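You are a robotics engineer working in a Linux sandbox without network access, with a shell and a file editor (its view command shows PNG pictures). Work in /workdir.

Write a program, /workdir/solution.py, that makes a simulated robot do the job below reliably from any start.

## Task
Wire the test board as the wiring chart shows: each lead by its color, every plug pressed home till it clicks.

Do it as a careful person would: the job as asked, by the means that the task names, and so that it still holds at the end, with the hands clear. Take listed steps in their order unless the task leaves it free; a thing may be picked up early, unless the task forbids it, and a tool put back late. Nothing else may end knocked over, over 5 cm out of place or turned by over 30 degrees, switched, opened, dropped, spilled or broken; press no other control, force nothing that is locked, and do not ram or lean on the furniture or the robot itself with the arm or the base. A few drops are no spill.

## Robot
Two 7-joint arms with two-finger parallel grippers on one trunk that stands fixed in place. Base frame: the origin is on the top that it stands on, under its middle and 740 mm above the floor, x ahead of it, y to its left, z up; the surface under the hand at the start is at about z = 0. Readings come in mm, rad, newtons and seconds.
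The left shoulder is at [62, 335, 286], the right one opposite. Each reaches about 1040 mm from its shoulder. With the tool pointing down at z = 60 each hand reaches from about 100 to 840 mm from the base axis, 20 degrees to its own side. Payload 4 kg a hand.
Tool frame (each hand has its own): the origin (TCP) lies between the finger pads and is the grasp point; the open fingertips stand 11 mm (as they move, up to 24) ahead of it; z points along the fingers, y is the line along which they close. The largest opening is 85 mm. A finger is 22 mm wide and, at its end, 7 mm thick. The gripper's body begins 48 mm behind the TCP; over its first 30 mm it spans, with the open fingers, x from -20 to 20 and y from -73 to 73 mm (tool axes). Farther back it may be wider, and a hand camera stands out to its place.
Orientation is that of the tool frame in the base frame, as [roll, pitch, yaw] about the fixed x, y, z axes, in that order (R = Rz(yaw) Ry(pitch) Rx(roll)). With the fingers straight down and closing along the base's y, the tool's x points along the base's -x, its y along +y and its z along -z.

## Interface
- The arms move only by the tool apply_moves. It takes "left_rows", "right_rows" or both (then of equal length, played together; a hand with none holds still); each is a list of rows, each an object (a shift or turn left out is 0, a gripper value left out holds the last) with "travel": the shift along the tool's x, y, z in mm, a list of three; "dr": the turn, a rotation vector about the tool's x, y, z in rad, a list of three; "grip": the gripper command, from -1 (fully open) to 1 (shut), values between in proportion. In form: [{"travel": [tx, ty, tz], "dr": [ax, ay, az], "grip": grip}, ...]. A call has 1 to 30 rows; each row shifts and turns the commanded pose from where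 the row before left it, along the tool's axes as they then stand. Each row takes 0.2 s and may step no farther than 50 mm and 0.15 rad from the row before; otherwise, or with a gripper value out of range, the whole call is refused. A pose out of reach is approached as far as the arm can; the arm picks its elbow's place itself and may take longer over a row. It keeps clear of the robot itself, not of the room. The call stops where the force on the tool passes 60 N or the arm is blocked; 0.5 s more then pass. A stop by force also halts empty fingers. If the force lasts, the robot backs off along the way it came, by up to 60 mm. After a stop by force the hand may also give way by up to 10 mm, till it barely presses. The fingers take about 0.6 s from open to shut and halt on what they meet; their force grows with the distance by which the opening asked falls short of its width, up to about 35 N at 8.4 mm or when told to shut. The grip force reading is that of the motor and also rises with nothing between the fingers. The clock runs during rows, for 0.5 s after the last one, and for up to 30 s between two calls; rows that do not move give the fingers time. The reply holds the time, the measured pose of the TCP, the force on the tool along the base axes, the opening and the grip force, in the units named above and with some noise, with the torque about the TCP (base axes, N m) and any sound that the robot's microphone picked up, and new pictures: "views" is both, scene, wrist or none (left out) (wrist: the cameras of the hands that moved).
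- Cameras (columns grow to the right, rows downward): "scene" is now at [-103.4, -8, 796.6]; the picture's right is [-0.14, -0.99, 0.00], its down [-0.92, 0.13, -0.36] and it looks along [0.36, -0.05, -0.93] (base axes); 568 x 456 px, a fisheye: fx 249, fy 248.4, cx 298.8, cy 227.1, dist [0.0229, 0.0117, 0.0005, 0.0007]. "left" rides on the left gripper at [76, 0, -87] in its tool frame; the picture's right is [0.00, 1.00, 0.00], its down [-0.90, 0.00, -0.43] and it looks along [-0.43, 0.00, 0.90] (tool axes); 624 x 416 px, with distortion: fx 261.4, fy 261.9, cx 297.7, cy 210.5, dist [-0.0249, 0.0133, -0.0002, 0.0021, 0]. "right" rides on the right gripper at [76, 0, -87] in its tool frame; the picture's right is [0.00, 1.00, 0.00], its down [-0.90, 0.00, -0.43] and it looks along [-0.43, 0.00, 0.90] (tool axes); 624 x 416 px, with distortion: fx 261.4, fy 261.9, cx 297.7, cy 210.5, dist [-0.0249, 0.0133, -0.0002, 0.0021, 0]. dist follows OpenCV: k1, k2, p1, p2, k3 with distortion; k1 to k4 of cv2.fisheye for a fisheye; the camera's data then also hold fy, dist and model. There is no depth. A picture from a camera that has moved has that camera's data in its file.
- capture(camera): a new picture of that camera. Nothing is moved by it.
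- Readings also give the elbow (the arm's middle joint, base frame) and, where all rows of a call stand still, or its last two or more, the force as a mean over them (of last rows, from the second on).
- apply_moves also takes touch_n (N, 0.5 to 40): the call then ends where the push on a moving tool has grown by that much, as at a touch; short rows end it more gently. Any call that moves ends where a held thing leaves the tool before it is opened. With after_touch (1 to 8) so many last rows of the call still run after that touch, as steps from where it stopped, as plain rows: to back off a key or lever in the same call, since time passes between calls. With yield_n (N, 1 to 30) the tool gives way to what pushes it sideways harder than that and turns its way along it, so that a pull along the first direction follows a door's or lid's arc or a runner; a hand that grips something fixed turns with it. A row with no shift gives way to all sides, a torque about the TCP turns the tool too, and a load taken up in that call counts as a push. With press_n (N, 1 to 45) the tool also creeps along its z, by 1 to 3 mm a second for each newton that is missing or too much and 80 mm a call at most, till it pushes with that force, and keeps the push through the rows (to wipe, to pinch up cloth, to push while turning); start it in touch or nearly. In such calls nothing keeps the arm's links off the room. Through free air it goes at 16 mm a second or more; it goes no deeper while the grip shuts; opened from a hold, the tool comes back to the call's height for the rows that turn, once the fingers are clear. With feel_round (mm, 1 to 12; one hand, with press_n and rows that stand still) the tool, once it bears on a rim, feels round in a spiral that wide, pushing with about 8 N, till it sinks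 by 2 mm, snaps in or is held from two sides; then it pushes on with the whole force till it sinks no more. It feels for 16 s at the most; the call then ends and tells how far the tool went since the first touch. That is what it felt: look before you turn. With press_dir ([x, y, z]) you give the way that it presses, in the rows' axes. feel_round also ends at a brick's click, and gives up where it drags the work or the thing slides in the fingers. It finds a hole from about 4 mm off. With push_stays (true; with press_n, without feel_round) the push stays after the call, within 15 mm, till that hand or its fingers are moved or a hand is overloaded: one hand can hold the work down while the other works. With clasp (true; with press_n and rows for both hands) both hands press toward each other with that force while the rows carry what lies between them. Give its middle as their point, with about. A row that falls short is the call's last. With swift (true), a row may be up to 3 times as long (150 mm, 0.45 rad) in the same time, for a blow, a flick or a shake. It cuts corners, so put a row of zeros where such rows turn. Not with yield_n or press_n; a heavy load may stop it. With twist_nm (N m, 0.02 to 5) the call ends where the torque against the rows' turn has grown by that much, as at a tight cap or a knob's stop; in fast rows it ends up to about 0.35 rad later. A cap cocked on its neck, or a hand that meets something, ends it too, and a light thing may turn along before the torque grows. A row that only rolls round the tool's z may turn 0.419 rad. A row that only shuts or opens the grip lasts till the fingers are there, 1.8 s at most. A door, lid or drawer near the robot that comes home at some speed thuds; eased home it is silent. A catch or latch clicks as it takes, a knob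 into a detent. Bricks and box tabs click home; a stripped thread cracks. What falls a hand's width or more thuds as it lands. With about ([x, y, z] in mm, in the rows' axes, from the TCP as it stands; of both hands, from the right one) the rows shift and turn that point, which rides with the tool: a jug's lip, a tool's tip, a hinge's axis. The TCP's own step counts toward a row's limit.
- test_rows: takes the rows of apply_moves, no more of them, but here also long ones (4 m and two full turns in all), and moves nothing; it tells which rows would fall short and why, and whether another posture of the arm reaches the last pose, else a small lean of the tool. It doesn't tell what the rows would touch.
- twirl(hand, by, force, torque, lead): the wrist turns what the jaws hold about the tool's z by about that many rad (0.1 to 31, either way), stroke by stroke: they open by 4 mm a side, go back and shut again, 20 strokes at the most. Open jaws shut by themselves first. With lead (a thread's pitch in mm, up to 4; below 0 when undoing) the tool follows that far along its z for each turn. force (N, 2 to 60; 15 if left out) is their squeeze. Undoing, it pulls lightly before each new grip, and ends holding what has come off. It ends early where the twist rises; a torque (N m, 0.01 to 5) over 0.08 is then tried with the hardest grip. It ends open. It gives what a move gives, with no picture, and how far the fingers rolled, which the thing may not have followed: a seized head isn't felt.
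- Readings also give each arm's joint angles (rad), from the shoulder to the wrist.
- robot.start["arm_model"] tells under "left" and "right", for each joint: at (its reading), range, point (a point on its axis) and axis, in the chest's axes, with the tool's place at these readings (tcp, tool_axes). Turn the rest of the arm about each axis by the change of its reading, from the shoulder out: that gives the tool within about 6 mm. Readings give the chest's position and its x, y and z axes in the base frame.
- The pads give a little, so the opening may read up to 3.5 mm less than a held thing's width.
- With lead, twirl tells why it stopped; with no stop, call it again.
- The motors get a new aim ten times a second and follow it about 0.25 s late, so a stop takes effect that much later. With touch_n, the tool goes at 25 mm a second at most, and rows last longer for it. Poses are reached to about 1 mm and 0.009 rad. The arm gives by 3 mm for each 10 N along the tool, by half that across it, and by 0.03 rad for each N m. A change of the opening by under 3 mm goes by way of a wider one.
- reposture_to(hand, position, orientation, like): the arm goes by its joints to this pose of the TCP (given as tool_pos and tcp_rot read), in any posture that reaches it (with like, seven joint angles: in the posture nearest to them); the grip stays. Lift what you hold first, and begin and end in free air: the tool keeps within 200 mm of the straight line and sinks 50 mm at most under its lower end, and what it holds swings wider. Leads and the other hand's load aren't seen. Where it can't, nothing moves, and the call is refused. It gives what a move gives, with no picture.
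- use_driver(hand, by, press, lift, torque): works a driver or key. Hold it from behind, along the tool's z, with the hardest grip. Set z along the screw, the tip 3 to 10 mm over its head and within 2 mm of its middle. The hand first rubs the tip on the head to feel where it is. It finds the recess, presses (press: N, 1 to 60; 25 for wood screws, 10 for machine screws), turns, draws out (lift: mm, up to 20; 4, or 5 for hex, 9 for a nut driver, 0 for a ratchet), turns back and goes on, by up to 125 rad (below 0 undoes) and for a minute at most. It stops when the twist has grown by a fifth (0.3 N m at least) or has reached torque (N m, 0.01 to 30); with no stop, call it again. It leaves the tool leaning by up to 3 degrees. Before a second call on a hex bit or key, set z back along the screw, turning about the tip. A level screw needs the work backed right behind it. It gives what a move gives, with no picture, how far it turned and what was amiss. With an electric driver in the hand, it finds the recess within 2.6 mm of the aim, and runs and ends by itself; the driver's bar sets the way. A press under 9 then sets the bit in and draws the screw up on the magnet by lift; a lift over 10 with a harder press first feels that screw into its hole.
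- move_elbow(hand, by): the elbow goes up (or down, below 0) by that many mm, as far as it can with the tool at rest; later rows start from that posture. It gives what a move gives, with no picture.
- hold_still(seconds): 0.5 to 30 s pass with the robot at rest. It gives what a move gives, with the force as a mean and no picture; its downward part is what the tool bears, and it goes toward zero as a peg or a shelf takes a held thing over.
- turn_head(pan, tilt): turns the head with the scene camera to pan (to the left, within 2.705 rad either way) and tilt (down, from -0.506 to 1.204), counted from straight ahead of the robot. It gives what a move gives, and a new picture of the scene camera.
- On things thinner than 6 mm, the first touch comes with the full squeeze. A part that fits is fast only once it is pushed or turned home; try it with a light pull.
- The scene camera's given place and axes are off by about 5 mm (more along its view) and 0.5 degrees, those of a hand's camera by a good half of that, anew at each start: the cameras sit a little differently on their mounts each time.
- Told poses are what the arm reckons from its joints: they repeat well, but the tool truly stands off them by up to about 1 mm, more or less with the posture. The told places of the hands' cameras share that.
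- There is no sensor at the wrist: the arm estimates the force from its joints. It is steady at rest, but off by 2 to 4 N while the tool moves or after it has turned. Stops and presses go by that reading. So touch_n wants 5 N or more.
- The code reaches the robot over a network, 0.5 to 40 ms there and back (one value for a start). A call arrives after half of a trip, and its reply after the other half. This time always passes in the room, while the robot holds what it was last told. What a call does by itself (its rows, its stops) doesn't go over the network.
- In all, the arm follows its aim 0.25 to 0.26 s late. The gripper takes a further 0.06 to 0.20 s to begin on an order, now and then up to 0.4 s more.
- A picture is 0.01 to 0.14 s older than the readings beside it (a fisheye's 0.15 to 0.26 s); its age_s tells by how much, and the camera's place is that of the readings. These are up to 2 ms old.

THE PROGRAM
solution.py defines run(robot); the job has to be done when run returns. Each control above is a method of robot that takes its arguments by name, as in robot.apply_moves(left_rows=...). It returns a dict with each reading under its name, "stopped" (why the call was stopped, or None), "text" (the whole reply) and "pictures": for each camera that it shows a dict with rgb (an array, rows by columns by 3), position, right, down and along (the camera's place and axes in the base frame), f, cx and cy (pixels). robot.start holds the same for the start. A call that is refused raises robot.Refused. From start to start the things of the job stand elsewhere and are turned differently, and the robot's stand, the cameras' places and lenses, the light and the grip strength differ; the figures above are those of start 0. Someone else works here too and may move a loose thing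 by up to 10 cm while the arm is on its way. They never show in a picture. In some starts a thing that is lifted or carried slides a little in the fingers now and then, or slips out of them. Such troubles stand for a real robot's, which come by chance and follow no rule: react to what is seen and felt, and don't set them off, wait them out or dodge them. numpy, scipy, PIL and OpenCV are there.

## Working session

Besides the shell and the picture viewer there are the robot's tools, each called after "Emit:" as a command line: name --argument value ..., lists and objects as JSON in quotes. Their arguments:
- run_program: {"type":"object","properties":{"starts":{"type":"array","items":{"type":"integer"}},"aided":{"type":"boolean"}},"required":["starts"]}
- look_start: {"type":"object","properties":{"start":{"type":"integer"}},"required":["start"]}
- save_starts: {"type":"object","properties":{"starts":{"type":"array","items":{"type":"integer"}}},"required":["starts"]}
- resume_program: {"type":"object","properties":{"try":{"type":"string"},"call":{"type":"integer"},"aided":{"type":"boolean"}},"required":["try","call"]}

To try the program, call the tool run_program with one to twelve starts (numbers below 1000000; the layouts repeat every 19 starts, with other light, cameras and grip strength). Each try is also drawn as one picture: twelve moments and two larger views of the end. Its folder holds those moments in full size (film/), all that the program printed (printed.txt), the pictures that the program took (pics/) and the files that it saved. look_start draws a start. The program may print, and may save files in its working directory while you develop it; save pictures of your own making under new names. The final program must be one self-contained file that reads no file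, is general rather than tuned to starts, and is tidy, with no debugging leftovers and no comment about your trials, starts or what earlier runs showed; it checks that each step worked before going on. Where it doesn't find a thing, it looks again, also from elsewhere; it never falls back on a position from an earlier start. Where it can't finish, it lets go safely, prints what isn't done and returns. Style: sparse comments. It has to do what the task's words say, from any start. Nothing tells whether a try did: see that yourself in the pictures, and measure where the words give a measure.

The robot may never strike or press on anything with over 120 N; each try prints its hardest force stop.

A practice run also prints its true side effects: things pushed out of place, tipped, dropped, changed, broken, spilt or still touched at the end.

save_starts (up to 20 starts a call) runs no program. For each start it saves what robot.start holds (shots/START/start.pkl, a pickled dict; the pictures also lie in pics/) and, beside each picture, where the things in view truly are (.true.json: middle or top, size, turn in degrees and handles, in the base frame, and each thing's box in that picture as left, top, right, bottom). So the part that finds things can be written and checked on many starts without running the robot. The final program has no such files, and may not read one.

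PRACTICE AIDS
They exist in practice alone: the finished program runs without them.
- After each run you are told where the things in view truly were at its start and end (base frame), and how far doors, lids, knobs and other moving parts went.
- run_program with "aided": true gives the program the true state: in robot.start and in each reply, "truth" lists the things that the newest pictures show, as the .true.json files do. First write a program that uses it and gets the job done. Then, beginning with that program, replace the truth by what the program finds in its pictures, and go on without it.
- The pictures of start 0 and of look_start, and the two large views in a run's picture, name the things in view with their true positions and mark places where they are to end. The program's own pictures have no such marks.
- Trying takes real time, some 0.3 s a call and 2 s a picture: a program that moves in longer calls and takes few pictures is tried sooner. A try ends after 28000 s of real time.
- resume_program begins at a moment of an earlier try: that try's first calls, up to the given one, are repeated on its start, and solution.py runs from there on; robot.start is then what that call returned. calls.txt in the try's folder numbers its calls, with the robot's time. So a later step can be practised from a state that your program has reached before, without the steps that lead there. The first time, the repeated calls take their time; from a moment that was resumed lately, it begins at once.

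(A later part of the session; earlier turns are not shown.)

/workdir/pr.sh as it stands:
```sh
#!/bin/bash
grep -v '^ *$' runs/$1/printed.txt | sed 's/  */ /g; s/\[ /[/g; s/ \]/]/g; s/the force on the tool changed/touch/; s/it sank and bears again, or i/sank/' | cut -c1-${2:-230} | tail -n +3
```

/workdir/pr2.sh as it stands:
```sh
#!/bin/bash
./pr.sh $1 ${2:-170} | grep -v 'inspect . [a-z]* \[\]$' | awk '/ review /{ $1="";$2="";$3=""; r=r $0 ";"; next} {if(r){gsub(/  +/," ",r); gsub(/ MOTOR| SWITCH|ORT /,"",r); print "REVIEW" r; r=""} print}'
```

```bash
cd /workdir && cp -r src v/src014 && cat src/a_head.py src/b_kin.py
```

```text
"""Wires the test board as its chart shows. Lengths are in mm, angles in degrees unless said otherwise."""
from contextlib import suppress
from itertools import product

import cv2
import numpy as np
from PIL import Image, ImageDraw, ImageFont
from scipy import ndimage
from scipy.optimize import least_squares, linear_sum_assignment
from scipy.sparse.csgraph import dijkstra
from scipy.spatial import cKDTree
from scipy.spatial.transform import Rotation

X, Y, Z = np.eye(3)
DOWN = np.diag([-1.0, 1.0, -1.0])
SIDE = {"left": 1, "right": -1}

# The board's parts, from its middle: x away from the robot, y to the left, z above the table.
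BOARD_SIZE = np.array([220.0, 410.0, 12.0])
SOCKETS = {
    "PORT 1": (-58, 60, 42), "PORT 2": (-58, 29, 42), "PORT 3": (-58, -2, 42), "PORT 4": (-58, -33, 42),
    "PORT 5": (-5, 60, 42), "PORT 6": (-5, 29, 42), "PORT 7": (-5, -2, 42), "PORT 8": (-5, -33, 42),
    "POWER": (-36, -64, 42), "BATTERY": (72, -38, 44), "BUMP SWITCH": (60, -150, 38),
    "LEFT MOTOR": (-45, 137, 45), "RIGHT MOTOR": (-45, -163, 45), "INTAKE MOTOR": (60, 137, 45),
}
PORTS, DEVICES = list(SOCKETS)[:9], list(SOCKETS)[9:]
ROUND_SOCKETS = ("POWER", "BATTERY")
SOCKET_MOUTH = np.array([9.2, 13.2])
LABELS, LABEL_SIZE = [(x, y) for x in (-81, 24) for y in (-150, 150)], np.array([15.0, 78.0])
HOUSINGS = [  # middle, size, height of the top; the last one is the bump switch with its button
    ((-36, 0), (94, 158), 42), ((72, 0), (44, 110), 44), ((-45, 149), (36, 60), 45),
    ((-45, -151), (36, 60), 45), ((60, 149), (36, 60), 45), ((66, -150), (48, 50), 38),
]

# The chart, from the middle of its lower edge: y to the left, z up its face.
CHART_SIZE, CHART_LEAN, CHART_FOOT = np.array([420.0, 300.0]), 30, 195
CHART_ROWS = 226.0 - 49 * np.arange(5)
CHART_ICON = (38, -80)
COLOURS = ("red", "yellow", "green", "blue", "white")

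# A plug's frame: the origin in the middle of its body, x toward its tip, y across its width.
BODY = np.array([12.0, 8.0, 7.0])
BLADE = np.array([6.0, 6.0, 4.0])
PIN = np.array([4.5, 2.5, 2.5])
ROUND_LEAD = "red"

ALONG_TOOL = np.array([[0, 0, 1.0], [0, -1, 0], [1, 0, 0]])
LEAD_LENGTH = 420.0

GRASP_HOVER, SOCKET_HOVER, LOOP_HEIGHT = 55.0, 80.0, 285.0


def turn(axis, degrees):
    return Rotation.from_rotvec(np.multiply.outer(np.radians(degrees), axis)).as_matrix()


def rotvec(matrix):
    return Rotation.from_matrix(matrix).as_rotvec()


def spin(vector):
    return Rotation.from_rotvec(vector).as_matrix()


def norm(v):
    return np.linalg.norm(v, axis=-1)


def unit(v):
    return v / np.maximum(norm(v), 1e-9)[..., None]


def heading(v):
    return np.degrees(np.arctan2(v[1], v[0]))


def leaning(yaw, lean):
    """Tool axes with the wrist leaning toward the given heading and the camera on the other side."""
    return turn(Z, yaw) @ turn(Y, lean) @ DOWN


class Pose:
    def __init__(self, p, R=np.eye(3)):
        self.p, self.R = np.array(p, float), np.array(R, float)

    def __call__(self, points):
        return np.asarray(points, float) @ self.R.T + self.p

    def __matmul__(self, other):
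        return Pose(self(other.p), self.R @ other.R)

    def local(self, points):
        return (np.asarray(points, float) - self.p) @ self.R

    def inverse(self):
        return Pose(-self.p @ self.R, self.R.T)

    def shifted(self, by):
        return Pose(self.p + by, self.R)

    def nudged(self, step):
        return self @ Pose(step[:3], spin(step[3:6]))

    def toward(self, other, share):
        return Pose(self.p + share * (other.p - self.p), self.R @ spin(share * rotvec(self.R.T @ other.R)))

    def gap(self, other):
        return norm(other.p - self.p), np.degrees(norm(rotvec(self.R.T @ other.R)))


class Trouble(Exception):
    """A step that didn't work."""


class Slip(Exception):
    """The lead has left the fingers."""


# ---------------------------------------------------------------- arms and obstacles

class Linkage:
    """Kinematics of one arm, for many postures at once. Joint angles are in rad."""

    def __init__(self, start, hand):
        model = start["arm_model"][hand]
        chest = Pose(start["chest position"], np.array(start["chest axes"]).T)
        self.side = SIDE[hand]
        self.low, self.high = np.array(model["range"]).T
        self.points = chest(model["point"] + [model["tcp"]])
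        self.axes = unit(np.array(model["axis"]) @ chest.R.T)
        self.tool = Rotation.from_matrix(chest.R @ np.array(model["tool_axes"]).T).as_matrix()
        self.points, self.axes, self.tool = (a[0] for a in self.forward(-np.array([model["at"]])))
        self.shoulder = np.r_[self.points[0, :2], self.points[1, 2]]
        self.upper, self.fore, self.hand = np.diff(self.points[[1, 3, 5, 7], 2])
        self.signs = np.sign(self.axes[:, 1] + self.axes[:, 2])

    def forward(self, q):
        R = np.broadcast_to(np.eye(3), (len(q), 3, 3))
        points, axes = [np.broadcast_to(self.points[0], (len(q), 3))], []
        for j in range(7):
            axes.append(R @ self.axes[j])
            R = R @ spin(q[:, j, None] * self.axes[j])
            points.append(points[-1] + R @ (self.points[j + 1] - self.points[j]))
        return np.stack(points, 1), np.stack(axes, 1), R @ self.tool

    def pose(self, q):
        points, _, R = self.forward(np.array([q], float))
        return Pose(points[0, 7], R[0])

    def postures(self, pose, swivels):
        """Joint angles for a pose, with the elbow swung outward from the top by each swivel, and which of them exist."""
        reach = pose.p - self.hand * pose.R[:, 2] - self.shoulder
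        far, along = norm(reach), unit(reach)
        if not 245 < far < self.upper + self.fore - 8:
            return np.zeros((len(swivels), 7)), np.zeros(len(swivels), bool)
        ahead = (self.upper ** 2 - self.fore ** 2 + far ** 2) / (2 * far)
        out = turn(along, -self.side * np.asarray(swivels, float)) @ unit(Z - along[2] * along)
        elbow = ahead * along + np.sqrt(self.upper ** 2 - ahead ** 2) * out

        def aim(frame, direction):
            d = np.einsum("nij,ni->nj", frame, np.broadcast_to(direction, elbow.shape))
            a, b = np.arctan2(d[:, 1], d[:, 0]), np.arccos(np.clip(d[:, 2], -1, 1))
            return [a, b], frame @ turn(Z, np.degrees(a)) @ turn(Y, np.degrees(b))

        q, frame = [], np.broadcast_to(np.eye(3), (len(swivels), 3, 3))
        for direction in (unit(elbow), unit(reach - elbow), pose.R[:, 2]):
            pair, frame = aim(frame, direction)
            q += pair
        rest = frame.transpose(0, 2, 1) @ pose.R @ self.tool.T
        q = np.stack(q + [np.arctan2(rest[:, 1, 0], rest[:, 0, 0])], 1) * self.signs
        for _ in range(4):
            points, axes, R = self.forward(q)
            miss = np.c_[(pose.p - points[:, 7]) / 300, rotvec(pose.R @ R.transpose(0, 2, 1))]
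            J = np.concatenate([np.cross(axes, points[:, 7:] - points[:, :7]) / 300, axes], 2)
            q = q + (J @ np.linalg.solve(J.transpose(0, 2, 1) @ J + 1e-4 * np.eye(6), miss[..., None]))[..., 0]
        q = (q + np.pi) % (2 * np.pi) - np.pi
        return q, norm(miss) < 0.003

    def slack(self, q):
        return np.minimum(q - self.low, self.high - q).min(-1)

    def spheres(self, q):
        """Centres along the upper arm, the forearm and the wrist."""
        points = self.forward(q)[0]
        share = np.linspace(0, 1, 7)[1:, None]
        return np.concatenate([points[:, None, a] + share * (points[:, None, b] - points[:, None, a])
                               for a, b in ((1, 3), (3, 5))], 1)


def box_distance(points, pose, half):
    d = np.abs(pose.local(points)) - half
    return norm(np.maximum(d, 0)) + np.minimum(d.max(-1), 0)


def rod_distance(points, a, b):
    a, b = np.asarray(a, float), np.asarray(b, float)
    share = np.clip((points - a) @ (b - a) / ((b - a) @ (b - a)), 0, 1)
    return norm(points - a - share[..., None] * (b - a))


def box_skin(low, high, step):
    grid = np.stack(np.meshgrid(*[np.linspace(a, b, int(np.ceil((b - a) / step)) + 1) for a, b in zip(low, high)]), -1)
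    grid = grid.reshape(-1, 3)
    return grid[((grid == low) | (grid == high)).any(1)]


def finger_reach(gap):
    return np.sqrt(57.0 ** 2 - (gap / 2 - 5) ** 2) - 32.7


def hand_boxes(gap):
    """Opposite corners of the fingertips (the first two boxes), the linkage and the housing, in the tool frame."""
    tip, half = finger_reach(gap), gap / 2
    one = np.array([[[-11, half, tip - 24], [11, half + 8, tip]],
                    [[-11, half, tip - 38], [11, half + 14, tip - 24]],
                    [[-14, half - gap / 8, tip - 62], [14, half + 32, tip - 38]],
                    [[-20, 0, -98], [20, max(66, half + 32), min(tip - 62, -44)]]], float)
    both = np.stack([one, np.sort(one * [1, -1, 1], axis=1)], 1).reshape(-1, 2, 3)
    return np.r_[both, [[[-55, -22, -123], [-30, 22, -81]]]]


def finger_points(gap):
    return np.concatenate([box_skin(*box, 4) for box in hand_boxes(gap)[:2]])


def hand_spheres(gap):
    """The hand behind its fingertips, the cameras and the wrist, as centres and radii in the tool frame."""
    skin = np.concatenate([box_skin(*box, 16) for box in hand_boxes(gap)[2:]])
    balls = [(0, 0, z, 46) for z in range(-130, -290, -26)] + [(0, 0, -309, 64), (82, 0, -99, 24), (55, 0, -113, 8)]
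    balls = np.array(balls + [(52, y, z, 28) for y in (-28, 0, 28) for z in (-165, -190)], float)
    return np.r_[skin, balls[:, :3]], np.r_[np.zeros(len(skin)), balls[:, 3]]


def housing_distance(points):
    return np.min([box_distance(points, Pose((*middle, 0)), (size[0] / 2, size[1] / 2, top))
                   for middle, size, top in HOUSINGS], 0)


def trunk_distance(points):
    return np.min([rod_distance(points, (-5, 0, 100), (-110, 0, 790)) - 26, norm(points - (-110, 0, 810)) - 80,
                   box_distance(points, Pose((-25, 0, 95)), (108, 30, 12)),
                   rod_distance(points, (0, 0, -20), (0, 0, 20)) - 66]
                  + [rod_distance(points, (60, y, 0), (60, y, 286)) - 55 for y in (-330, 330)], 0)


class Room:
    """The obstacles seen so far."""
    TALL, LOW = 265.0, 40.0
    CELL, CORNER, CELLS = 4.0, np.array([-100.0, -900.0]), (250, 450)

    def __init__(self):
        self.board = self.chart = None
        self.wall = np.inf
        self.tall = self.low = np.full(self.CELLS, 1e3)
        self.seated = {}

    @classmethod
    def grid(cls, z=0.0):
        i, j = np.indices(cls.CELLS)
        return np.stack([cls.CORNER[0] + cls.CELL * i, cls.CORNER[1] + cls.CELL * j, np.full(i.shape, z)], -1)

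    @classmethod
    def plan_distance(cls, plan, height, points):
        where = np.moveaxis((points[..., :2] - cls.CORNER) / cls.CELL, -1, 0)
        aside, above = ndimage.map_coordinates(plan, where, order=1, mode="nearest"), points[..., 2] - height
        return np.where((aside > 0) & (above > 0), np.hypot(aside, above), np.maximum(aside, above))

    def clutter_distance(self, points):
        return self.plan_distance(self.low, self.LOW, points)

    def socket(self, name):
        return self.board(SOCKETS[name])

    def board_distance(self, points):
        local = self.board.local(points)
        return np.minimum(housing_distance(local), box_distance(points, self.board, BOARD_SIZE * (0.5, 0.5, 1)))

    def chart_distance(self, points):
        local = self.chart.local(points)
        x, y, z = np.moveaxis(local, -1, 0)
        return np.max([abs(y) - CHART_SIZE[0] / 2, -local @ turn(Y, CHART_LEAN)[:, 0], z - self.TALL, x - CHART_FOOT], 0)

    def distance(self, points):
        """To the nearest thing that stands on the table or behind it."""
        near = [self.wall - points[..., 0]]
        if self.board is None or self.chart is None:
            return np.minimum(near[0], points[..., 2] - self.TALL)
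        near += [self.board_distance(points), self.chart_distance(points) - 4, self.plan_distance(self.tall, self.TALL, points)]
        for name in self.seated:
            near.append(box_distance(points, Pose(self.socket(name), self.board.R), (BODY[2], BODY[1], 2 * BODY[0])))
            near.append(rod_distance(points, self.socket(name), self.socket(name) + 38 * Z) - 3)
        return np.min(near, 0)

    def ceiling(self, points):
        """The height up to which leads may lie or arch at these places."""
        heights = [np.full(points.shape[:-1], 45.0)]
        if self.board is not None:
            heights.append(70 - np.maximum(self.board_distance(points * (1, 1, 0)), 0))
        for name in self.seated:
            heights.append(np.interp(norm((points - self.socket(name))[..., :2]), (110, 240), (135, 45)))
        return np.max(heights, 0)

    def headroom(self, points):
        return points[..., 2] - self.ceiling(points)

    def above(self, pose, rise):
        """A pose over this one at which the hand and a held plug are clear of the leads."""
        return pose.shifted(max(rise, 46 - self.headroom(pose.p)) * Z)
```

Emit:
run_program --starts '[0,3,4,6,8,9,14,1]' --aided true

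```text
start 0: the program ran to its end; ended at 1300 s after 665 calls; force stops 0; side effects: none; picture: runs/014_start0/film.png
truly, at the start (base frame, mm): red lead middle [346.0, -381.0, 3.0]; red plug middle [233.0, -376.0, 7.0], turned -104.0 degrees; yellow lead middle [353.0, 284.0, 3.0]; yellow plug middle [242.0, 256.0, 7.0], turned -65.0 degrees; yellow plug middle [259.0, 217.0, 7.0], turned -65.0 degrees; green lead middle [245.0, -233.0, 3.0]; green plug middle [161.0, -152.0, 7.0], turned -96.0 degrees; green plug middle [157.0, -194.0, 7.0], turned -96.0 degrees; blue lead middle [240.0, 205.0, 9.0]; blue plug middle [133.0, 246.0, 7.0], turned -99.0 degrees; blue plug middle [127.0, 204.0, 7.0], turned -99.0 degrees; white lead middle [248.0, -389.0, 4.0]; wiring chart middle [612.0, -21.0, 133.0], turned -87.0 degrees
truly, at the end (base frame, mm): red lead middle [409.0, -52.0, 73.0]; yellow lead middle [242.0, 89.0, 93.0]; green lead middle [310.0, -70.0, 81.0]; blue lead middle [435.0, 62.0, 105.0]; white lead middle [454.0, -89.0, 49.0]; white plug middle [355.0, -115.0, 25.0], turned -64.0 degrees; green gear middle [240.0, 550.0, 6.0], turned 46.0 degrees; brass pinion middle [320.0, 560.0, 12.0], turned 29.0 degrees; black pinion middle [320.0, 500.0, 6.0], turned 80.0 degrees; red gear middle [240.0, 455.0, 6.0], turned 97.0 degrees; lift motor middle [325.0, 430.0, 17.0], turned -86.0 degrees; cover plate middle [410.0, 497.0, 20.0], turned -90.0 degrees; plate rest middle [410.0, 495.0, 7.0], turned -90.0 degrees
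hite lead: the fingers met something above the plug.
[1289 #660] review POWER 0.79 0.9
[1289 #660] review BATTERY 0.80 2.7
[1289 #660] review PORT 2 0.74 1.0
[1289 #660] review LEFT MOTOR 0.88 3.6
[1289 #660] review RIGHT MOTOR 0.87 -0.2
[1289 #660] review PORT 3 0.67 -0.4
[1289 #660] review INTAKE MOTOR 0.93 0.5
[1289 #660] review PORT 5 0.93 0.0
Not done: white plug in BUMP SWITCH, white plug in PORT 8
[1298 #664] END 8 cpu 119 ['snap', 'snap', 'snap', 'snap', 'snap', 'snap', 'snap', 'snap']

start 3: the program ran to its end; ended at 838 s after 445 calls; force stops 0; side effects: none; picture: runs/014_start3/film.png
truly, at the start (base frame, mm): red lead middle [284.0, -265.0, 3.0]; red plug middle [178.0, -226.0, 7.0], turned -100.0 degrees; red plug middle [171.0, -267.0, 7.0], turned -100.0 degrees; yellow lead middle [303.0, 198.0, 12.0]; yellow plug middle [197.0, 167.0, 7.0], turned -66.0 degrees; yellow plug middle [214.0, 129.0, 7.0], turned -65.0 degrees; green lead middle [286.0, -209.0, 15.0]; green plug middle [207.0, -131.0, 7.0], turned -84.0 degrees; green plug middle [212.0, -173.0, 7.0], turned -83.0 degrees; blue lead middle [362.0, 266.0, 3.0]; blue plug middle [261.0, 322.0, 7.0], turned -109.0 degrees; blue plug middle [248.0, 282.0, 7.0], turned -109.0 degrees; white lead middle [237.0, -455.0, 3.0]; white plug middle [161.0, -369.0, 7.0], turned -128.0 degrees; wiring chart middle [606.0, 21.0, 133.0], turned -91.0 degrees
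truly, at the end (base frame, mm): red lead middle [389.0, -132.0, 96.0]; red plug middle [324.0, -84.0, 54.0], turned -151.0 degrees; red plug middle [432.0, -58.0, 56.0], turned 180.0 degrees; yellow lead middle [297.0, 50.0, 130.0]; yellow plug middle [302.0, 10.0, 53.0], turned -90.0 degrees; yellow plug middle [315.0, 117.0, 56.0], turned 90.0 degrees; green lead middle [356.0, -80.0, 71.0]; green plug middle [302.0, -22.0, 53.0], turned 90.0 degrees; green plug middle [315.0, -183.0, 56.0], turned 90.0 degrees; blue lead middle [348.0, 126.0, 80.0]; blue plug middle [355.0, 40.0, 53.0], turned -90.0 degrees; blue plug middle [420.0, 117.0, 56.0], turned 89.0 degrees; white lead middle [342.0, -146.0, 91.0]; white plug middle [420.0, -170.0, 49.0], turned 90.0 degrees; white plug middle [355.0, -53.0, 53.0], turned -91.0 degrees; green gear middle [240.0, 550.0, 6.0], turned 46.0 degrees
 review POWER 0.84 0.6
[829 #441] review BATTERY 0.95 0.0
[829 #441] review PORT 2 0.69 6.0
[829 #441] review LEFT MOTOR 0.88 -1.0
[829 #441] review RIGHT MOTOR 0.90 0.6
[829 #441] review PORT 3 0.95 -0.5
[829 #441] review INTAKE MOTOR 0.93 0.0
[829 #441] review PORT 5 0.90 0.5
[829 #441] review PORT 8 0.84 -1.7
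[829 #441] review BUMP SWITCH 0.57 1.0
All leads are wired as the chart shows.
[837 #444] END 10 cpu 67 ['snap', 'snap', 'snap', 'snap', 'snap', 'snap', 'snap', 'snap', 'snap', 'snap']

start 4: the program ran to its end; ended at 1188 s after 571 calls; force stops 1, the hardest at 60 N; side effects: none; picture: runs/014_start4/film.png
truly, at the start (base frame, mm): red lead middle [274.0, -160.0, 3.0]; red plug middle [158.0, -156.0, 7.0], turned -67.0 degrees; red plug middle [174.0, -194.0, 7.0], turned -67.0 degrees; yellow lead middle [414.0, 317.0, 3.0]; yellow plug middle [301.0, 339.0, 7.0], turned -90.0 degrees; yellow plug middle [301.0, 297.0, 7.0], turned -90.0 degrees; green lead middle [240.0, -137.0, 5.0]; green plug middle [148.0, -68.0, 7.0], turned -113.0 degrees; green plug middle [131.0, -106.0, 7.0], turned -113.0 degrees; blue lead middle [253.0, 349.0, 3.0]; white lead middle [270.0, -377.0, 3.0]; white plug middle [162.0, -337.0, 7.0], turned -100.0 degrees; wiring chart middle [609.0, 88.0, 133.0], turned -86.0 degrees; lift motor middle [325.0, 530.0, 17.0], turned -86.0 degrees
truly, at the end (base frame, mm): red lead middle [374.0, 86.0, 72.0]; red plug middle [324.0, 16.0, 54.0], turned -150.0 degrees; red plug middle [432.0, 43.0, 57.0], turned 31.0 degrees; yellow lead middle [391.0, 294.0, 38.0]; yellow plug middle [414.0, 397.0, 7.0], turned -21.0 degrees; green lead middle [252.0, -12.0, 123.0]; green plug middle [315.0, -83.0, 56.0], turned 90.0 degrees; green plug middle [302.0, 78.0, 53.0], turned 90.0 degrees; blue lead middle [341.0, 222.0, 76.0]; blue plug middle [356.0, 140.0, 53.0], turned -90.0 degrees; blue plug middle [419.0, 218.0, 58.0], turned 89.0 degrees; white lead middle [338.0, -34.0, 69.0]; white plug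 middle [420.0, -70.0, 49.0], turned 90.0 degrees; white plug middle [355.0, 47.0, 53.0], turned -90.0 degrees; green gear middle [240.0, 650.0, 6.0], turned 46.0 degrees; red gear middle [240.0, 555.0, 6.0], turned 97.0 degrees
 lead: the plug is no longer where it was.
[1177 #567] review POWER 0.62 3.0
[1177 #567] review BATTERY 0.84 -0.3
[1177 #567] review RIGHT MOTOR 0.66 -2.0
[1177 #567] review PORT 3 0.80 0.3
[1177 #567] review PORT 5 0.77 1.5
[1177 #567] review INTAKE MOTOR 0.91 2.2
[1177 #567] review PORT 8 0.57 -1.0
[1177 #567] review BUMP SWITCH 0.30 0.0
Not done: yellow plug in LEFT MOTOR, yellow plug in PORT 2
[1187 #570] END 8 cpu 90 ['snap', 'snap', 'snap', 'snap', 'snap', 'snap', 'thud', 'snap', 'snap']

start 6: the program ran to its end; ended at 1032 s after 544 calls; force stops 0; side effects: none; picture: runs/014_start6/film.png
truly, at the start (base frame, mm): red lead middle [349.0, -417.0, 3.0]; red plug middle [238.0, -395.0, 7.0], turned -91.0 degrees; red plug middle [237.0, -437.0, 7.0], turned -91.0 degrees; yellow lead middle [339.0, 167.0, 3.0]; yellow plug middle [230.0, 198.0, 7.0], turned -98.0 degrees; yellow plug middle [224.0, 157.0, 7.0], turned -98.0 degrees; green lead middle [148.0, -285.0, 3.0]; green plug middle [125.0, -171.0, 7.0], turned -128.0 degrees; green plug middle [99.0, -204.0, 7.0], turned -128.0 degrees; blue lead middle [155.0, 201.0, 3.0]; blue plug middle [57.0, 201.0, 7.0], turned -105.0 degrees; blue plug middle [46.0, 161.0, 7.0], turned -105.0 degrees; white lead middle [189.0, -462.0, 3.0]; wiring chart middle [517.0, -125.0, 133.0], turned -90.0 degrees
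truly, at the end (base frame, mm): red lead middle [310.0, -117.0, 61.0]; red plug middle [224.0, -134.0, 54.0], turned -149.0 degrees; red plug middle [331.0, -108.0, 57.0], turned -177.0 degrees; yellow lead middle [247.0, -13.0, 82.0]; yellow plug middle [215.0, 67.0, 56.0], turned -90.0 degrees; yellow plug middle [202.0, -40.0, 53.0], turned 90.0 degrees; green lead middle [226.0, -141.0, 91.0]; green plug middle [215.0, -233.0, 56.0], turned 90.0 degrees; green plug middle [202.0, -72.0, 53.0], turned -90.0 degrees; blue lead middle [333.0, 6.0, 66.0]; blue plug middle [320.0, 67.0, 56.0], turned 90.0 degrees; blue plug middle [255.0, -10.0, 53.0], turned 90.0 degrees; white lead middle [337.0, -139.0, 91.0]; white plug middle [255.0, -103.0, 53.0], turned -89.0 degrees; white plug middle [320.0, -220.0, 49.0], turned 90.0 degrees; black pinion middle [220.0, 450.0, 6.0], turned 80.0 degrees
 0.38 -1.5
[1023 #540] review BATTERY 0.33 6.2
[1023 #540] review PORT 2 0.82 2.0
[1023 #540] review LEFT MOTOR 0.76 -0.8
[1023 #540] review RIGHT MOTOR 0.86 -0.6
[1023 #540] review PORT 3 0.89 0.5
[1023 #540] review INTAKE MOTOR 0.95 0.6
[1023 #540] review PORT 5 0.46 -0.7
[1023 #540] review BUMP SWITCH 0.45 -1.0
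[1023 #540] review PORT 8 0.83 -1.2
All leads are wired as the chart shows.
[1031 #543] END 10 cpu 80 ['snap', 'snap', 'snap', 'snap', 'snap', 'snap', 'snap', 'snap', 'snap', 'snap']

start 8: the program ran to its end; ended at 870 s after 449 calls; force stops 0; side effects: none; picture: runs/014_start8/film.png
truly, at the start (base frame, mm): red lead middle [449.0, -268.0, 3.0]; red plug middle [336.0, -256.0, 7.0], turned -86.0 degrees; red plug middle [339.0, -298.0, 7.0], turned -86.0 degrees; yellow lead middle [234.0, 291.0, 3.0]; yellow plug middle [134.0, 256.0, 7.0], turned -77.0 degrees; yellow plug middle [143.0, 215.0, 7.0], turned -77.0 degrees; green lead middle [306.0, -234.0, 3.0]; green plug middle [222.0, -155.0, 7.0], turned -123.0 degrees; green plug middle [199.0, -190.0, 7.0], turned -123.0 degrees; blue lead middle [256.0, 462.0, 3.0]; white lead middle [315.0, -308.0, 3.0]; white plug middle [219.0, -258.0, 7.0], turned -65.0 degrees; white plug middle [237.0, -296.0, 7.0], turned -65.0 degrees; wiring chart middle [614.0, 118.0, 133.0], turned -90.0 degrees; lift motor middle [325.0, 530.0, 17.0], turned -86.0 degrees
truly, at the end (base frame, mm): red lead middle [388.0, 92.0, 77.0]; red plug middle [323.0, 16.0, 55.0], turned -90.0 degrees; red plug middle [432.0, 42.0, 56.0], turned 30.0 degrees; yellow lead middle [367.0, 156.0, 95.0]; yellow plug middle [302.0, 109.0, 53.0], turned -91.0 degrees; yellow plug middle [315.0, 217.0, 56.0], turned 90.0 degrees; green lead middle [345.0, 0.0, 85.0]; blue lead middle [347.0, 224.0, 81.0]; blue plug middle [355.0, 140.0, 53.0], turned -90.0 degrees; blue plug middle [420.0, 217.0, 56.0], turned 90.0 degrees; white lead middle [413.0, 39.0, 81.0]; white plug middle [420.0, -70.0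, 49.0], turned 90.0 degrees; white plug middle [355.0, 47.0, 53.0], turned 90.0 degrees; green gear middle [240.0, 650.0, 6.0], turned 46.0 degrees; red gear middle [240.0, 555.0, 6.0], turned 97.0 degrees; brass pinion middle [320.0, 660.0, 12.0], turned 29.0 degrees
] review BATTERY 0.77 -0.3
[858 #444] review POWER 0.78 3.5
[858 #444] review LEFT MOTOR 0.90 0.1
[858 #444] review PORT 2 0.89 1.5
[858 #444] review PORT 3 0.75 7.5
[858 #444] review RIGHT MOTOR 0.88 1.5
[858 #444] review PORT 5 0.74 1.0
[858 #444] review INTAKE MOTOR 0.89 1.4
[858 #444] review PORT 8 0.39 1.9
[858 #444] review BUMP SWITCH 0.38 -0.2
All leads are wired as the chart shows.
[868 #448] END 10 cpu 67 ['snap', 'snap', 'snap', 'snap', 'snap', 'snap', 'snap', 'snap', 'snap', 'snap']

start 9: the program ran to its end; ended at 1726 s after 886 calls; force stops 0; side effects: none; picture: runs/014_start9/film.png
truly, at the start (base frame, mm): red lead middle [229.0, -326.0, 3.0]; red plug middle [130.0, -274.0, 7.0], turned -69.0 degrees; red plug middle [145.0, -314.0, 7.0], turned -69.0 degrees; yellow lead middle [285.0, 173.0, 3.0]; yellow plug middle [171.0, 191.0, 7.0], turned -88.0 degrees; yellow plug middle [172.0, 149.0, 7.0], turned -88.0 degrees; green lead middle [398.0, -299.0, 3.0]; green plug middle [281.0, -288.0, 7.0], turned -76.0 degrees; green plug middle [291.0, -329.0, 7.0], turned -76.0 degrees; blue lead middle [192.0, 159.0, 5.0]; blue plug middle [76.0, 151.0, 7.0], turned -71.0 degrees; blue plug middle [90.0, 111.0, 7.0], turned -71.0 degrees; white lead middle [267.0, -431.0, 3.0]; wiring chart middle [524.0, -48.0, 133.0], turned -89.0 degrees
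truly, at the end (base frame, mm): red lead middle [337.0, -153.0, 101.0]; red plug middle [274.0, -134.0, 54.0], turned -150.0 degrees; red plug middle [382.0, -108.0, 57.0], turned 89.0 degrees; yellow lead middle [319.0, 31.0, 86.0]; yellow plug middle [252.0, -40.0, 54.0], turned -90.0 degrees; yellow plug middle [265.0, 67.0, 56.0], turned 89.0 degrees; green lead middle [212.0, -163.0, 106.0]; green plug middle [252.0, -73.0, 53.0], turned 88.0 degrees; green plug middle [265.0, -233.0, 56.0], turned 89.0 degrees; blue lead middle [380.0, 21.0, 56.0]; blue plug middle [370.0, 67.0, 56.0], turned -90.0 degrees; blue plug middle [305.0, -10.0, 53.0], turned -90.0 degrees; white lead middle [323.0, -140.0, 85.0]; white plug middle [370.0, -220.0, 49.0], turned 90.0 degrees; white plug middle [305.0, -103.0, 53.0], turned 90.0 degrees; brass pinion middle [270.0, 510.0, 12.0], turned 29.0 degrees
0.8
[1708 #878] review PORT 2 0.86 2.5
[1708 #878] review LEFT MOTOR 0.91 1.5
[1708 #878] review PORT 3 0.82 2.2
[1708 #878] review RIGHT MOTOR 0.91 1.4
[1708 #878] review PORT 5 0.90 0.8
[1708 #878] review INTAKE MOTOR 0.82 1.0
[1708 #878] review PORT 8 0.85 -0.2
[1708 #878] review BUMP SWITCH 0.35 -1.8
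All leads are wired as the chart shows.
[1724 #883] END 10 cpu 114 ['snap', 'pop', 'snap', 'snap', 'pop', 'snap', 'snap', 'snap', 'snap', 'snap', 'snap', 'snap', 'snap', 'pop', 'snap', 'snap']

start 14: the program ran to its end; ended at 1508 s after 744 calls; force stops 0; side effects: none; picture: runs/014_start14/film.png
truly, at the start (base frame, mm): red lead middle [495.0, -347.0, 3.0]; red plug middle [380.0, -333.0, 7.0], turned -67.0 degrees; red plug middle [396.0, -372.0, 7.0], turned -67.0 degrees; yellow lead middle [240.0, 295.0, 3.0]; yellow plug middle [135.0, 247.0, 7.0], turned -55.0 degrees; yellow plug middle [160.0, 212.0, 7.0], turned -55.0 degrees; green lead middle [302.0, -252.0, 3.0]; green plug middle [186.0, -241.0, 7.0], turned -79.0 degrees; green plug middle [194.0, -283.0, 7.0], turned -79.0 degrees; blue lead middle [446.0, 356.0, 3.0]; blue plug middle [336.0, 325.0, 7.0], turned -64.0 degrees; blue plug middle [354.0, 287.0, 7.0], turned -64.0 degrees; white lead middle [322.0, -539.0, 3.0]; white plug middle [248.0, -451.0, 7.0], turned -129.0 degrees; wiring chart middle [592.0, -113.0, 133.0], turned -83.0 degrees
truly, at the end (base frame, mm): red lead middle [388.0, -131.0, 98.0]; red plug middle [324.0, -84.0, 54.0], turned -121.0 degrees; yellow lead middle [256.0, 93.0, 92.0]; yellow plug middle [302.0, 9.0, 53.0], turned -90.0 degrees; yellow plug middle [315.0, 117.0, 56.0], turned 90.0 degrees; green lead middle [255.0, -116.0, 103.0]; blue lead middle [375.0, 131.0, 125.0]; blue plug middle [355.0, 40.0, 53.0], turned -90.0 degrees; blue plug middle [420.0, 117.0, 56.0], turned -90.0 degrees; white lead middle [336.0, -143.0, 90.0]; white plug middle [355.0, -53.0, 53.0], turned -90.0 degrees; green gear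 middle [240.0, 550.0, 6.0], turned 46.0 degrees; brass pinion middle [320.0, 560.0, 12.0], turned 29.0 degrees; black pinion middle [320.0, 500.0, 6.0], turned 80.0 degrees; red gear middle [240.0, 455.0, 6.0], turned 97.0 degrees; lift motor middle [325.0, 430.0, 17.0], turned -86.0 degrees

[1497 #739] review POWER 0.94 1.3
[1497 #739] review PORT 2 0.89 1.5
[1497 #739] review LEFT MOTOR 0.86 -0.6
[1497 #739] review PORT 3 0.86 2.2
[1497 #739] review RIGHT MOTOR 0.85 2.0
[1497 #739] review INTAKE MOTOR 0.91 1.0
[1497 #739] review PORT 5 0.90 1.8
[1497 #739] review PORT 8 0.79 0.5
[1497 #739] review BUMP SWITCH 0.42 -1.5
All leads are wired as the chart shows.
[1507 #743] END 10 cpu 87 ['snap', 'pop', 'snap', 'snap', 'snap', 'snap', 'snap', 'snap', 'snap', 'snap', 'snap', 'snap']

start 1: the program ran to its end; ended at 1047 s after 539 calls; force stops 0; side effects: none; picture: runs/014_start1/film.png
truly, at the start (base frame, mm): red lead middle [469.0, -347.0, 3.0]; red plug middle [357.0, -324.0, 7.0], turned -91.0 degrees; red plug middle [357.0, -366.0, 7.0], turned -91.0 degrees; yellow lead middle [281.0, 112.0, 36.0]; yellow plug middle [189.0, 182.0, 7.0], turned -116.0 degrees; yellow plug middle [205.0, 154.0, 7.0], turned -121.0 degrees; green lead middle [303.0, -240.0, 3.0]; green plug middle [192.0, -217.0, 7.0], turned -60.0 degrees; green plug middle [213.0, -253.0, 7.0], turned -60.0 degrees; blue lead middle [280.0, 256.0, 3.0]; blue plug middle [198.0, 337.0, 7.0], turned -124.0 degrees; blue plug middle [175.0, 302.0, 7.0], turned -124.0 degrees; white lead middle [479.0, -429.0, 3.0]; white plug middle [364.0, -424.0, 7.0], turned -82.0 degrees; white plug middle [370.0, -466.0, 7.0], turned -82.0 degrees; wiring chart middle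 [608.0, -5.0, 133.0], turned -94.0 degrees
truly, at the end (base frame, mm): red lead middle [371.0, -5.0, 81.0]; red plug middle [324.0, -84.0, 54.0], turned -90.0 degrees; red plug middle [432.0, -57.0, 57.0], turned 1.0 degrees; yellow lead middle [306.0, 112.0, 79.0]; yellow plug middle [302.0, 9.0, 53.0], turned -90.0 degrees; yellow plug middle [315.0, 117.0, 56.0], turned 89.0 degrees; green lead middle [353.0, -109.0, 106.0]; green plug middle [302.0, -23.0, 53.0], turned -90.0 degrees; green plug middle [315.0, -183.0, 56.0], turned 90.0 degrees; blue lead middle [340.0, 123.0, 84.0]; blue plug middle [355.0, 41.0, 53.0], turned -90.0 degrees; blue plug middle [420.0, 117.0, 56.0], turned 90.0 degrees; white lead middle [365.0, -154.0, 69.0]; white plug middle [420.0, -170.0, 49.0], turned -90.0 degrees; white plug middle [355.0, -53.0, 53.0], turned -90.0 degrees; green gear middle [240.0, 550.0, 6.0], turned 46.0 degrees
R 0.36 2.8
[1037 #535] review BATTERY 0.84 0.9
[1037 #535] review PORT 2 0.87 1.0
[1037 #535] review LEFT MOTOR 0.46 1.5
[1037 #535] review PORT 3 0.88 0.5
[1037 #535] review RIGHT MOTOR 0.79 -1.5
[1037 #535] review INTAKE MOTOR 0.78 -1.0
[1037 #535] review PORT 5 0.80 -1.0
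[1037 #535] review BUMP SWITCH 0.72 -1.0
[1037 #535] review PORT 8 0.58 -0.5
All leads are wired as the chart shows.
[1046 #538] END 10 cpu 82 ['snap', 'snap', 'snap', 'snap', 'snap', 'snap', 'snap', 'snap', 'snap', 'snap']
```

```bash
cd /workdir && ./pr2.sh 014_start0 | grep -v ' held \| push \|station' | cut -c1-200
```

```text
[156 #59] inspect r red ['0.97 [242.3 -335.3 6.1] h-14 [0. -0. 1.]', '0.94 [232.3 -376. 6.3] h-15 [0. 0. 1.]']
[156 #59] plans ['POWER r 2.2 (46, 1.3) 32 br0/25', 'POWER r 2.5 (46, 1.3) 32 br0/25']
[161 #62] hover 1.00 [242.3 -335.2 6.] h-13 [0. -0. 1.] ([243.0, -335.0, 7.0], -14.0, 90)
[205 #89] SEATED ('POWER', 'red')
[215 #94] inspect r red ['0.97 [256.6 -330. 7.6] h56 [-0. -0. 1.]']
[215 #94] plans ['BATTERY r 1.8 (46, 1.3) 32 br0/25']
[224 #98] hover 0.97 [256.6 -329.6 7.4] h56 [0. 0. 1.] ([257.0, -329.0, 7.0], 56.0, 90)
The red lead: the plug didn't click into BATTERY.
[402 #164] laid [440.1 -280. 5.] 120.54878867970014 16.1
[417 #173] inspect r red ['0.97 [439.6 -275.9 12.3] h116 [-0.4 0.1 0.9]']
[417 #173] plans ['BATTERY r 0.8 (38, 1.3) 32 br0/19']
[423 #176] hover 0.99 [439.5 -275.8 12.6] h117 [-0.4 0.1 0.9] ([440.0, -275.0, 12.0], 116.0, 65)
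[497 #208] SEATED ('BATTERY', 'red')
[519 #219] inspect l blue ['0.96 [135.7 246.7 7.] h-8 [0. 0. 1.]', '0.95 [129.5 205.1 7.3] h-9 [0. -0. 1.]']
[519 #219] plans ['PORT 5 l 3.0 (46, 1.3) 32 br0/25', 'PORT 5 l 3.0 (46, 1.3) 32 br0/25']
[524 #222] hover 0.99 [129.9 205.2 7.4] h-9 [0.1 -0. 1.] ([127.0, 204.0, 7.0], -9.0, 90)
The blue lead: the plug slipped out of the fingers.
REVIEW POWER 0.85 -0.5; BATTERY 0.68 0.0;
[558 #243] inspect l blue ['0.96 [135.7 246.8 7.4] h-8 [0.1 0. 1.]', '0.94 [127.5 207.6 7.3] h-10 [0.1 0. 1.]', '0.48 [141.2 205. 6.8] h-11 [0. -0. 1.]']
[558 #243] plans ['PORT 5 l 3.3 (38, 1.3) 32 br0/25', 'PORT 5 l 3.1 (38, 1.3) 32 br0/25']
[563 #246] hover 1.00 [127.7 207.6 7.5] h-10 [0.1 0. 1.] ([125.0, 207.0, 7.0], -10.0, 90)
[609 #274] SEATED ('PORT 5', 'blue')
[618 #279] inspect l blue ['0.95 [179.1 210. 8.4] h-32 [-0.1 -0. 1.]']
[618 #279] plans ['INTAKE MOTOR l 2.6 (46, 1.3) 32 br0/25']
[628 #282] hover 1.00 [179.2 210. 8.3] h-32 [-0.1 0. 1.] ([177.0, 210.0, 8.0], -32.0, 82)
[669 #310] SEATED ('INTAKE MOTOR', 'blue')
[704 #329] inspect l white ['0.47 [369.2 667.2 9.4] h82 [-0.2 0.1 1.]', '0.46 [363.2 635.1 10.1] h-177 [-0.1 -0.3 0.9]', '0.45 [294.5 656. 9.3] h107 [0.2 -0. 1.]', '0.44 
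[709 #331] inspect l white ['0.46 [368.4 662. 9.2] h81 [-0.2 0.1 1.]', '0.44 [293.5 660.8 7.9] h105 [0.1 -0. 1.]', '0.39 [370.5 683.1 10.1] h85 [-0.1 0.2 1.]', '0.38 [371
[718 #335] inspect l white ['0.50 [293.7 690.9 11.7] h95 [-0.3 -0.2 0.9]', '0.37 [370.2 687. 8.8] h89 [-0. 0.3 1.]', '0.33 [369.8 644.2 8.7] h89 [0. 0.2 1.]', '0.27 [369.
[723 #337] inspect l white ['0.54 [291.4 689.3 8.9] h101 [-0.1 -0.2 1.]', '0.42 [297.5 672.8 12.8] h91 [-0.1 0. 1.]', '0.34 [293.5 647.8 7.1] h90 [-0. -0. 1.]', '0.28 [36
[723 #337] plans ['PORT 8 l 4.1 (46, 1.3) 32 br0/23']
[736 #340] hover 0.75 [289.9 689.4 10.2] h95 [-0.1 -0.4 0.9] None
The white lead: the fingers met something above the plug.
[754 #352] inspect l white ['0.72 [289.6 688.9 9.3] h92 [0. -0.2 1.]', '0.54 [289.8 672.4 9.] h93 [0. -0.2 1.]', '0.54 [368.3 671.3 8.8] h72 [0.1 0.2 1.]', '0.41 [362.9 6
[754 #352] plans ['PORT 8 l 3.9 (38, 1.3) 32 br0/22', 'PORT 8 l 3.9 (38, 1.3) 32 br0/25']
[762 #356] hover 0.53 [291.2 673.7 8.5] h97 [-0. -0.1 1.] None
The white lead: the fingers met something above the plug.
[778 #367] inspect l yellow ['0.99 [244.2 257.5 7.7] h25 [0. 0.1 1.]', '0.98 [262.2 219.5 8.1] h26 [-0. 0.2 1.]']
[778 #367] plans ['LEFT MOTOR l 2.1 (46, 1.3) 32 br0/25', 'LEFT MOTOR l 2.0 (46, 1.3) 32 br0/25']
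[783 #370] hover 1.00 [262.2 219.4 7.4] h25 [0. 0.1 1.] ([259.0, 217.0, 7.0], 25.0, 90)
[830 #397] SEATED ('LEFT MOTOR', 'yellow')
[837 #402] inspect l yellow ['0.94 [172.2 232.5 6.6] h-1 [0. -0. 1.]']
[837 #402] plans ['PORT 2 l 1.7 (46, 1.3) 32 br0/25']
[849 #405] hover 1.00 [172.5 232.5 7.5] h-1 [0.1 0. 1.] ([169.0, 231.0, 7.0], -1.0, 90)
[898 #434] SEATED ('PORT 2', 'yellow')
[925 #445] inspect r green ['0.98 [161.8 -153. 8.1] h-7 [0. 0. 1.]', '0.97 [157.7 -194.7 7.5] h-6 [0. 0. 1.]']
[925 #445] plans ['RIGHT MOTOR r 3.0 (46, 1.3) 32 br0/25', 'RIGHT MOTOR r 3.1 (46, 1.3) 32 br0/25']
[937 #449] hover 0.98 [162.5 -152.7 8.7] h-7 [-0. 0.1 1.] ([161.0, -152.0, 7.0], -8.0, 90)
[986 #477] SEATED ('RIGHT MOTOR', 'green')
[994 #482] inspect r green ['0.97 [181.8 -206.9 7.8] h24 [0. 0.1 1.]']
[994 #482] plans ['PORT 3 r 2.7 (38, 1.3) 32 br0/25']
[1005 #485] hover 1.00 [182.3 -206.1 9.6] h23 [0.1 0.1 1.] ([181.0, -207.0, 8.0], 204.0, 90)
[1048 #512] SEATED ('PORT 3', 'green')
[1064 #520] inspect l white ['0.55 [290.8 688.2 9.9] h98 [-0. -0.3 0.9]', '0.52 [368.8 667.2 10.3] h81 [-0.1 0.4 0.9]', '0.51 [294. 660.7 6.9] h107 [0. 0. 1.]', '0.41 [36
[1064 #520] plans ['PORT 8 l 3.5 (22, 1.3) 32 br0/25', 'PORT 8 l 3.5 (22, 1.3) 32 br0/25']
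[1073 #523] hover 0.39 [369.2 664. 10.6] h83 [-0.1 0.4 0.9] ([355.0, -115.0, 25.0], 26.0, 66)
The white lead: the plug is no longer where it was.
[1086 #532] inspect l white ['0.59 [292.6 691.7 10.] h102 [-0.1 0.2 1.]', '0.58 [294.7 668.3 12.7] h104 [0.4 0.2 0.9]', '0.56 [366. 685.5 8.3] h77 [0.3 0. 1.]', '0.40 [29
[1086 #532] plans ['PORT 8 l 3.7 (46, 1.3) 32 br0/20', 'PORT 8 l 3.7 (46, 1.3) 32 br0/22']
[1091 #535] hover 0.59 [293.1 669.4 9.6] h100 [0.2 0. 1.] ([355.0, -115.0, 25.0], 26.0, 66)
The white lead: the fingers met something above the plug.
[1108 #547] inspect l white ['0.73 [290.4 688.9 8.5] h94 [-0. -0.2 1.]', '0.52 [366. 677.7 7.8] h92 [-0. -0. 1.]', '0.51 [291.4 671. 7.5] h96 [0. -0.1 1.]']
[1108 #547] plans ['PORT 8 l 3.9 (38, 1.3) 32 br0/22']
[1116 #551] hover 0.63 [290.1 688.9 9.] h95 [-0. -0.2 1.] ([355.0, -115.0, 25.0], 26.0, 66)
The white lead: the fingers met something above the plug.
[1132 #562] inspect l white ['0.52 [292.7 688.5 8.5] h103 [-0.1 0.1 1.]', '0.49 [369.8 685. 10.3] h84 [-0. 0.6 0.8]', '0.42 [369.2 656.7 10.9] h83 [-0.1 0.5 0.9]', '0.42 
[1132 #562] plans ['PORT 8 l 3.4 (22, 1.3) 32 br0/25']
[1138 #565] hover 0.48 [288.3 689. 11.5] h90 [-0.1 -0.5 0.8] ([355.0, -115.0, 25.0], 26.0, 66)
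The white lead: the fingers met something above the plug.
[1154 #576] inspect l white ['0.67 [291.8 689.8 8.7] h99 [-0.1 0. 1.]', '0.50 [292. 669.6 8.1] h99 [-0.1 0. 1.]', '0.49 [364.4 686. 11.1] h-104 [-0.4 0. 0.9]', '0.45 [303
[1154 #576] plans ['PORT 8 l 3.7 (46, 1.3) 32 br0/25']
[1160 #579] hover 0.75 [291.7 689.9 8.8] h100 [-0.1 -0. 1.] ([355.0, -115.0, 25.0], 26.0, 66)
The white lead: the fingers met something above the plug.
[1177 #591] inspect l white ['0.67 [289.3 693.3 11.7] h96 [-0.3 -0.2 0.9]', '0.52 [366.5 676.4 7.7] h91 [-0. -0. 1.]', '0.51 [288.8 666.8 20.5] h80 [0.8 0. 0.6]', '0.47 [
[1177 #591] plans ['PORT 8 l 3.6 (30, 1.3) 32 br0/25', 'PORT 8 l 3.7 (38, 1.3) 32 br0/25']
[1185 #595] hover 0.40 [365.8 676.5 8.7] h94 [-0.1 -0. 1.] ([355.0, -115.0, 25.0], 26.0, 66)
The white lead: the fingers met something above the plug.
[1201 #606] inspect l white ['0.66 [291.3 695. 7.7] h102 [-0. 0. 1.]', '0.52 [370.4 682.7 10.4] h86 [-0. 0.5 0.9]', '0.48 [368.6 663.6 10.2] h82 [-0.1 0.3 0.9]', '0.44 [2
[1201 #606] plans ['PORT 8 l 3.3 (22, 1.3) 32 br0/14', 'PORT 8 l 3.2 (22, 1.3) 32 br0/19']
[1206 #609] hover 0.46 [370.8 683.6 10.6] h88 [-0.1 0.5 0.9] ([355.0, -115.0, 25.0], 26.0, 66)
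The white lead: the fingers met something above the plug.
[1222 #620] inspect l white ['0.64 [291.7 689.8 9.6] h100 [-0.2 0. 1.]', '0.48 [363. 644.8 23.6] h-152 [0.1 -0.1 1.]', '0.47 [368.2 657.9 10.4] h81 [-0.1 0.2 1.]', '0.45 
[1222 #620] plans ['PORT 8 l 3.7 (46, 1.3) 32 br0/15']
[1227 #623] hover 0.80 [291.4 689.6 10.] h99 [-0.2 -0.1 1.] ([355.0, -115.0, 25.0], 26.0, 66)
The white lead: the fingers met something above the plug.
[1244 #634] inspect l white ['0.67 [292. 689.8 8.7] h100 [-0.1 0. 1.]', '0.54 [364.7 674.5 10.] h97 [-0.2 -0. 1.]', '0.52 [363.6 698.1 14.6] h101 [-0.5 -0. 0.9]', '0.50 [
[1244 #634] plans ['PORT 8 l 3.6 (38, 1.3) 32 br0/25', 'PORT 8 l 3.4 (38, 1.3) 32 br0/25']
[1250 #637] hover 0.33 [365.6 684.2 8.7] h92 [-0.1 -0.1 1.] ([355.0, -115.0, 25.0], 26.0, 66)
The white lead: the plug is no longer where it was.
[1257 #641] inspect l white ['0.52 [290.3 694.3 10.4] h96 [-0.1 -0.3 0.9]', '0.49 [362.9 636.6 9.9] h-171 [-0.2 -0.1 1.]', '0.49 [304. 635.5 11.9] h-9 [-0.3 0.2 0.9]', '0
[1257 #641] plans ['PORT 8 l 3.5 (22, 1.3) 32 br0/25']
[1263 #644] hover 0.51 [287.9 695.2 11.1] h90 [-0.1 -0.5 0.8] ([355.0, -115.0, 25.0], 26.0, 66)
The white lead: the fingers met something above the plug.
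REVIEW POWER 0.79 0.9; BATTERY 0.80 2.7; P2 0.74 1.0; LEFT 0.88 3.6; RIGHT 0.87 -0.2; P3 0.67 -0.4; INTAKE 0.93 0.5; P5 0.93 0.0;
Not done: white plug in BUMP SWITCH, white plug in PORT 8
[1298 #664] END 8 cpu 119 ['snap', 'snap', 'snap', 'snap', 'snap', 'snap', 'snap', 'snap']
```

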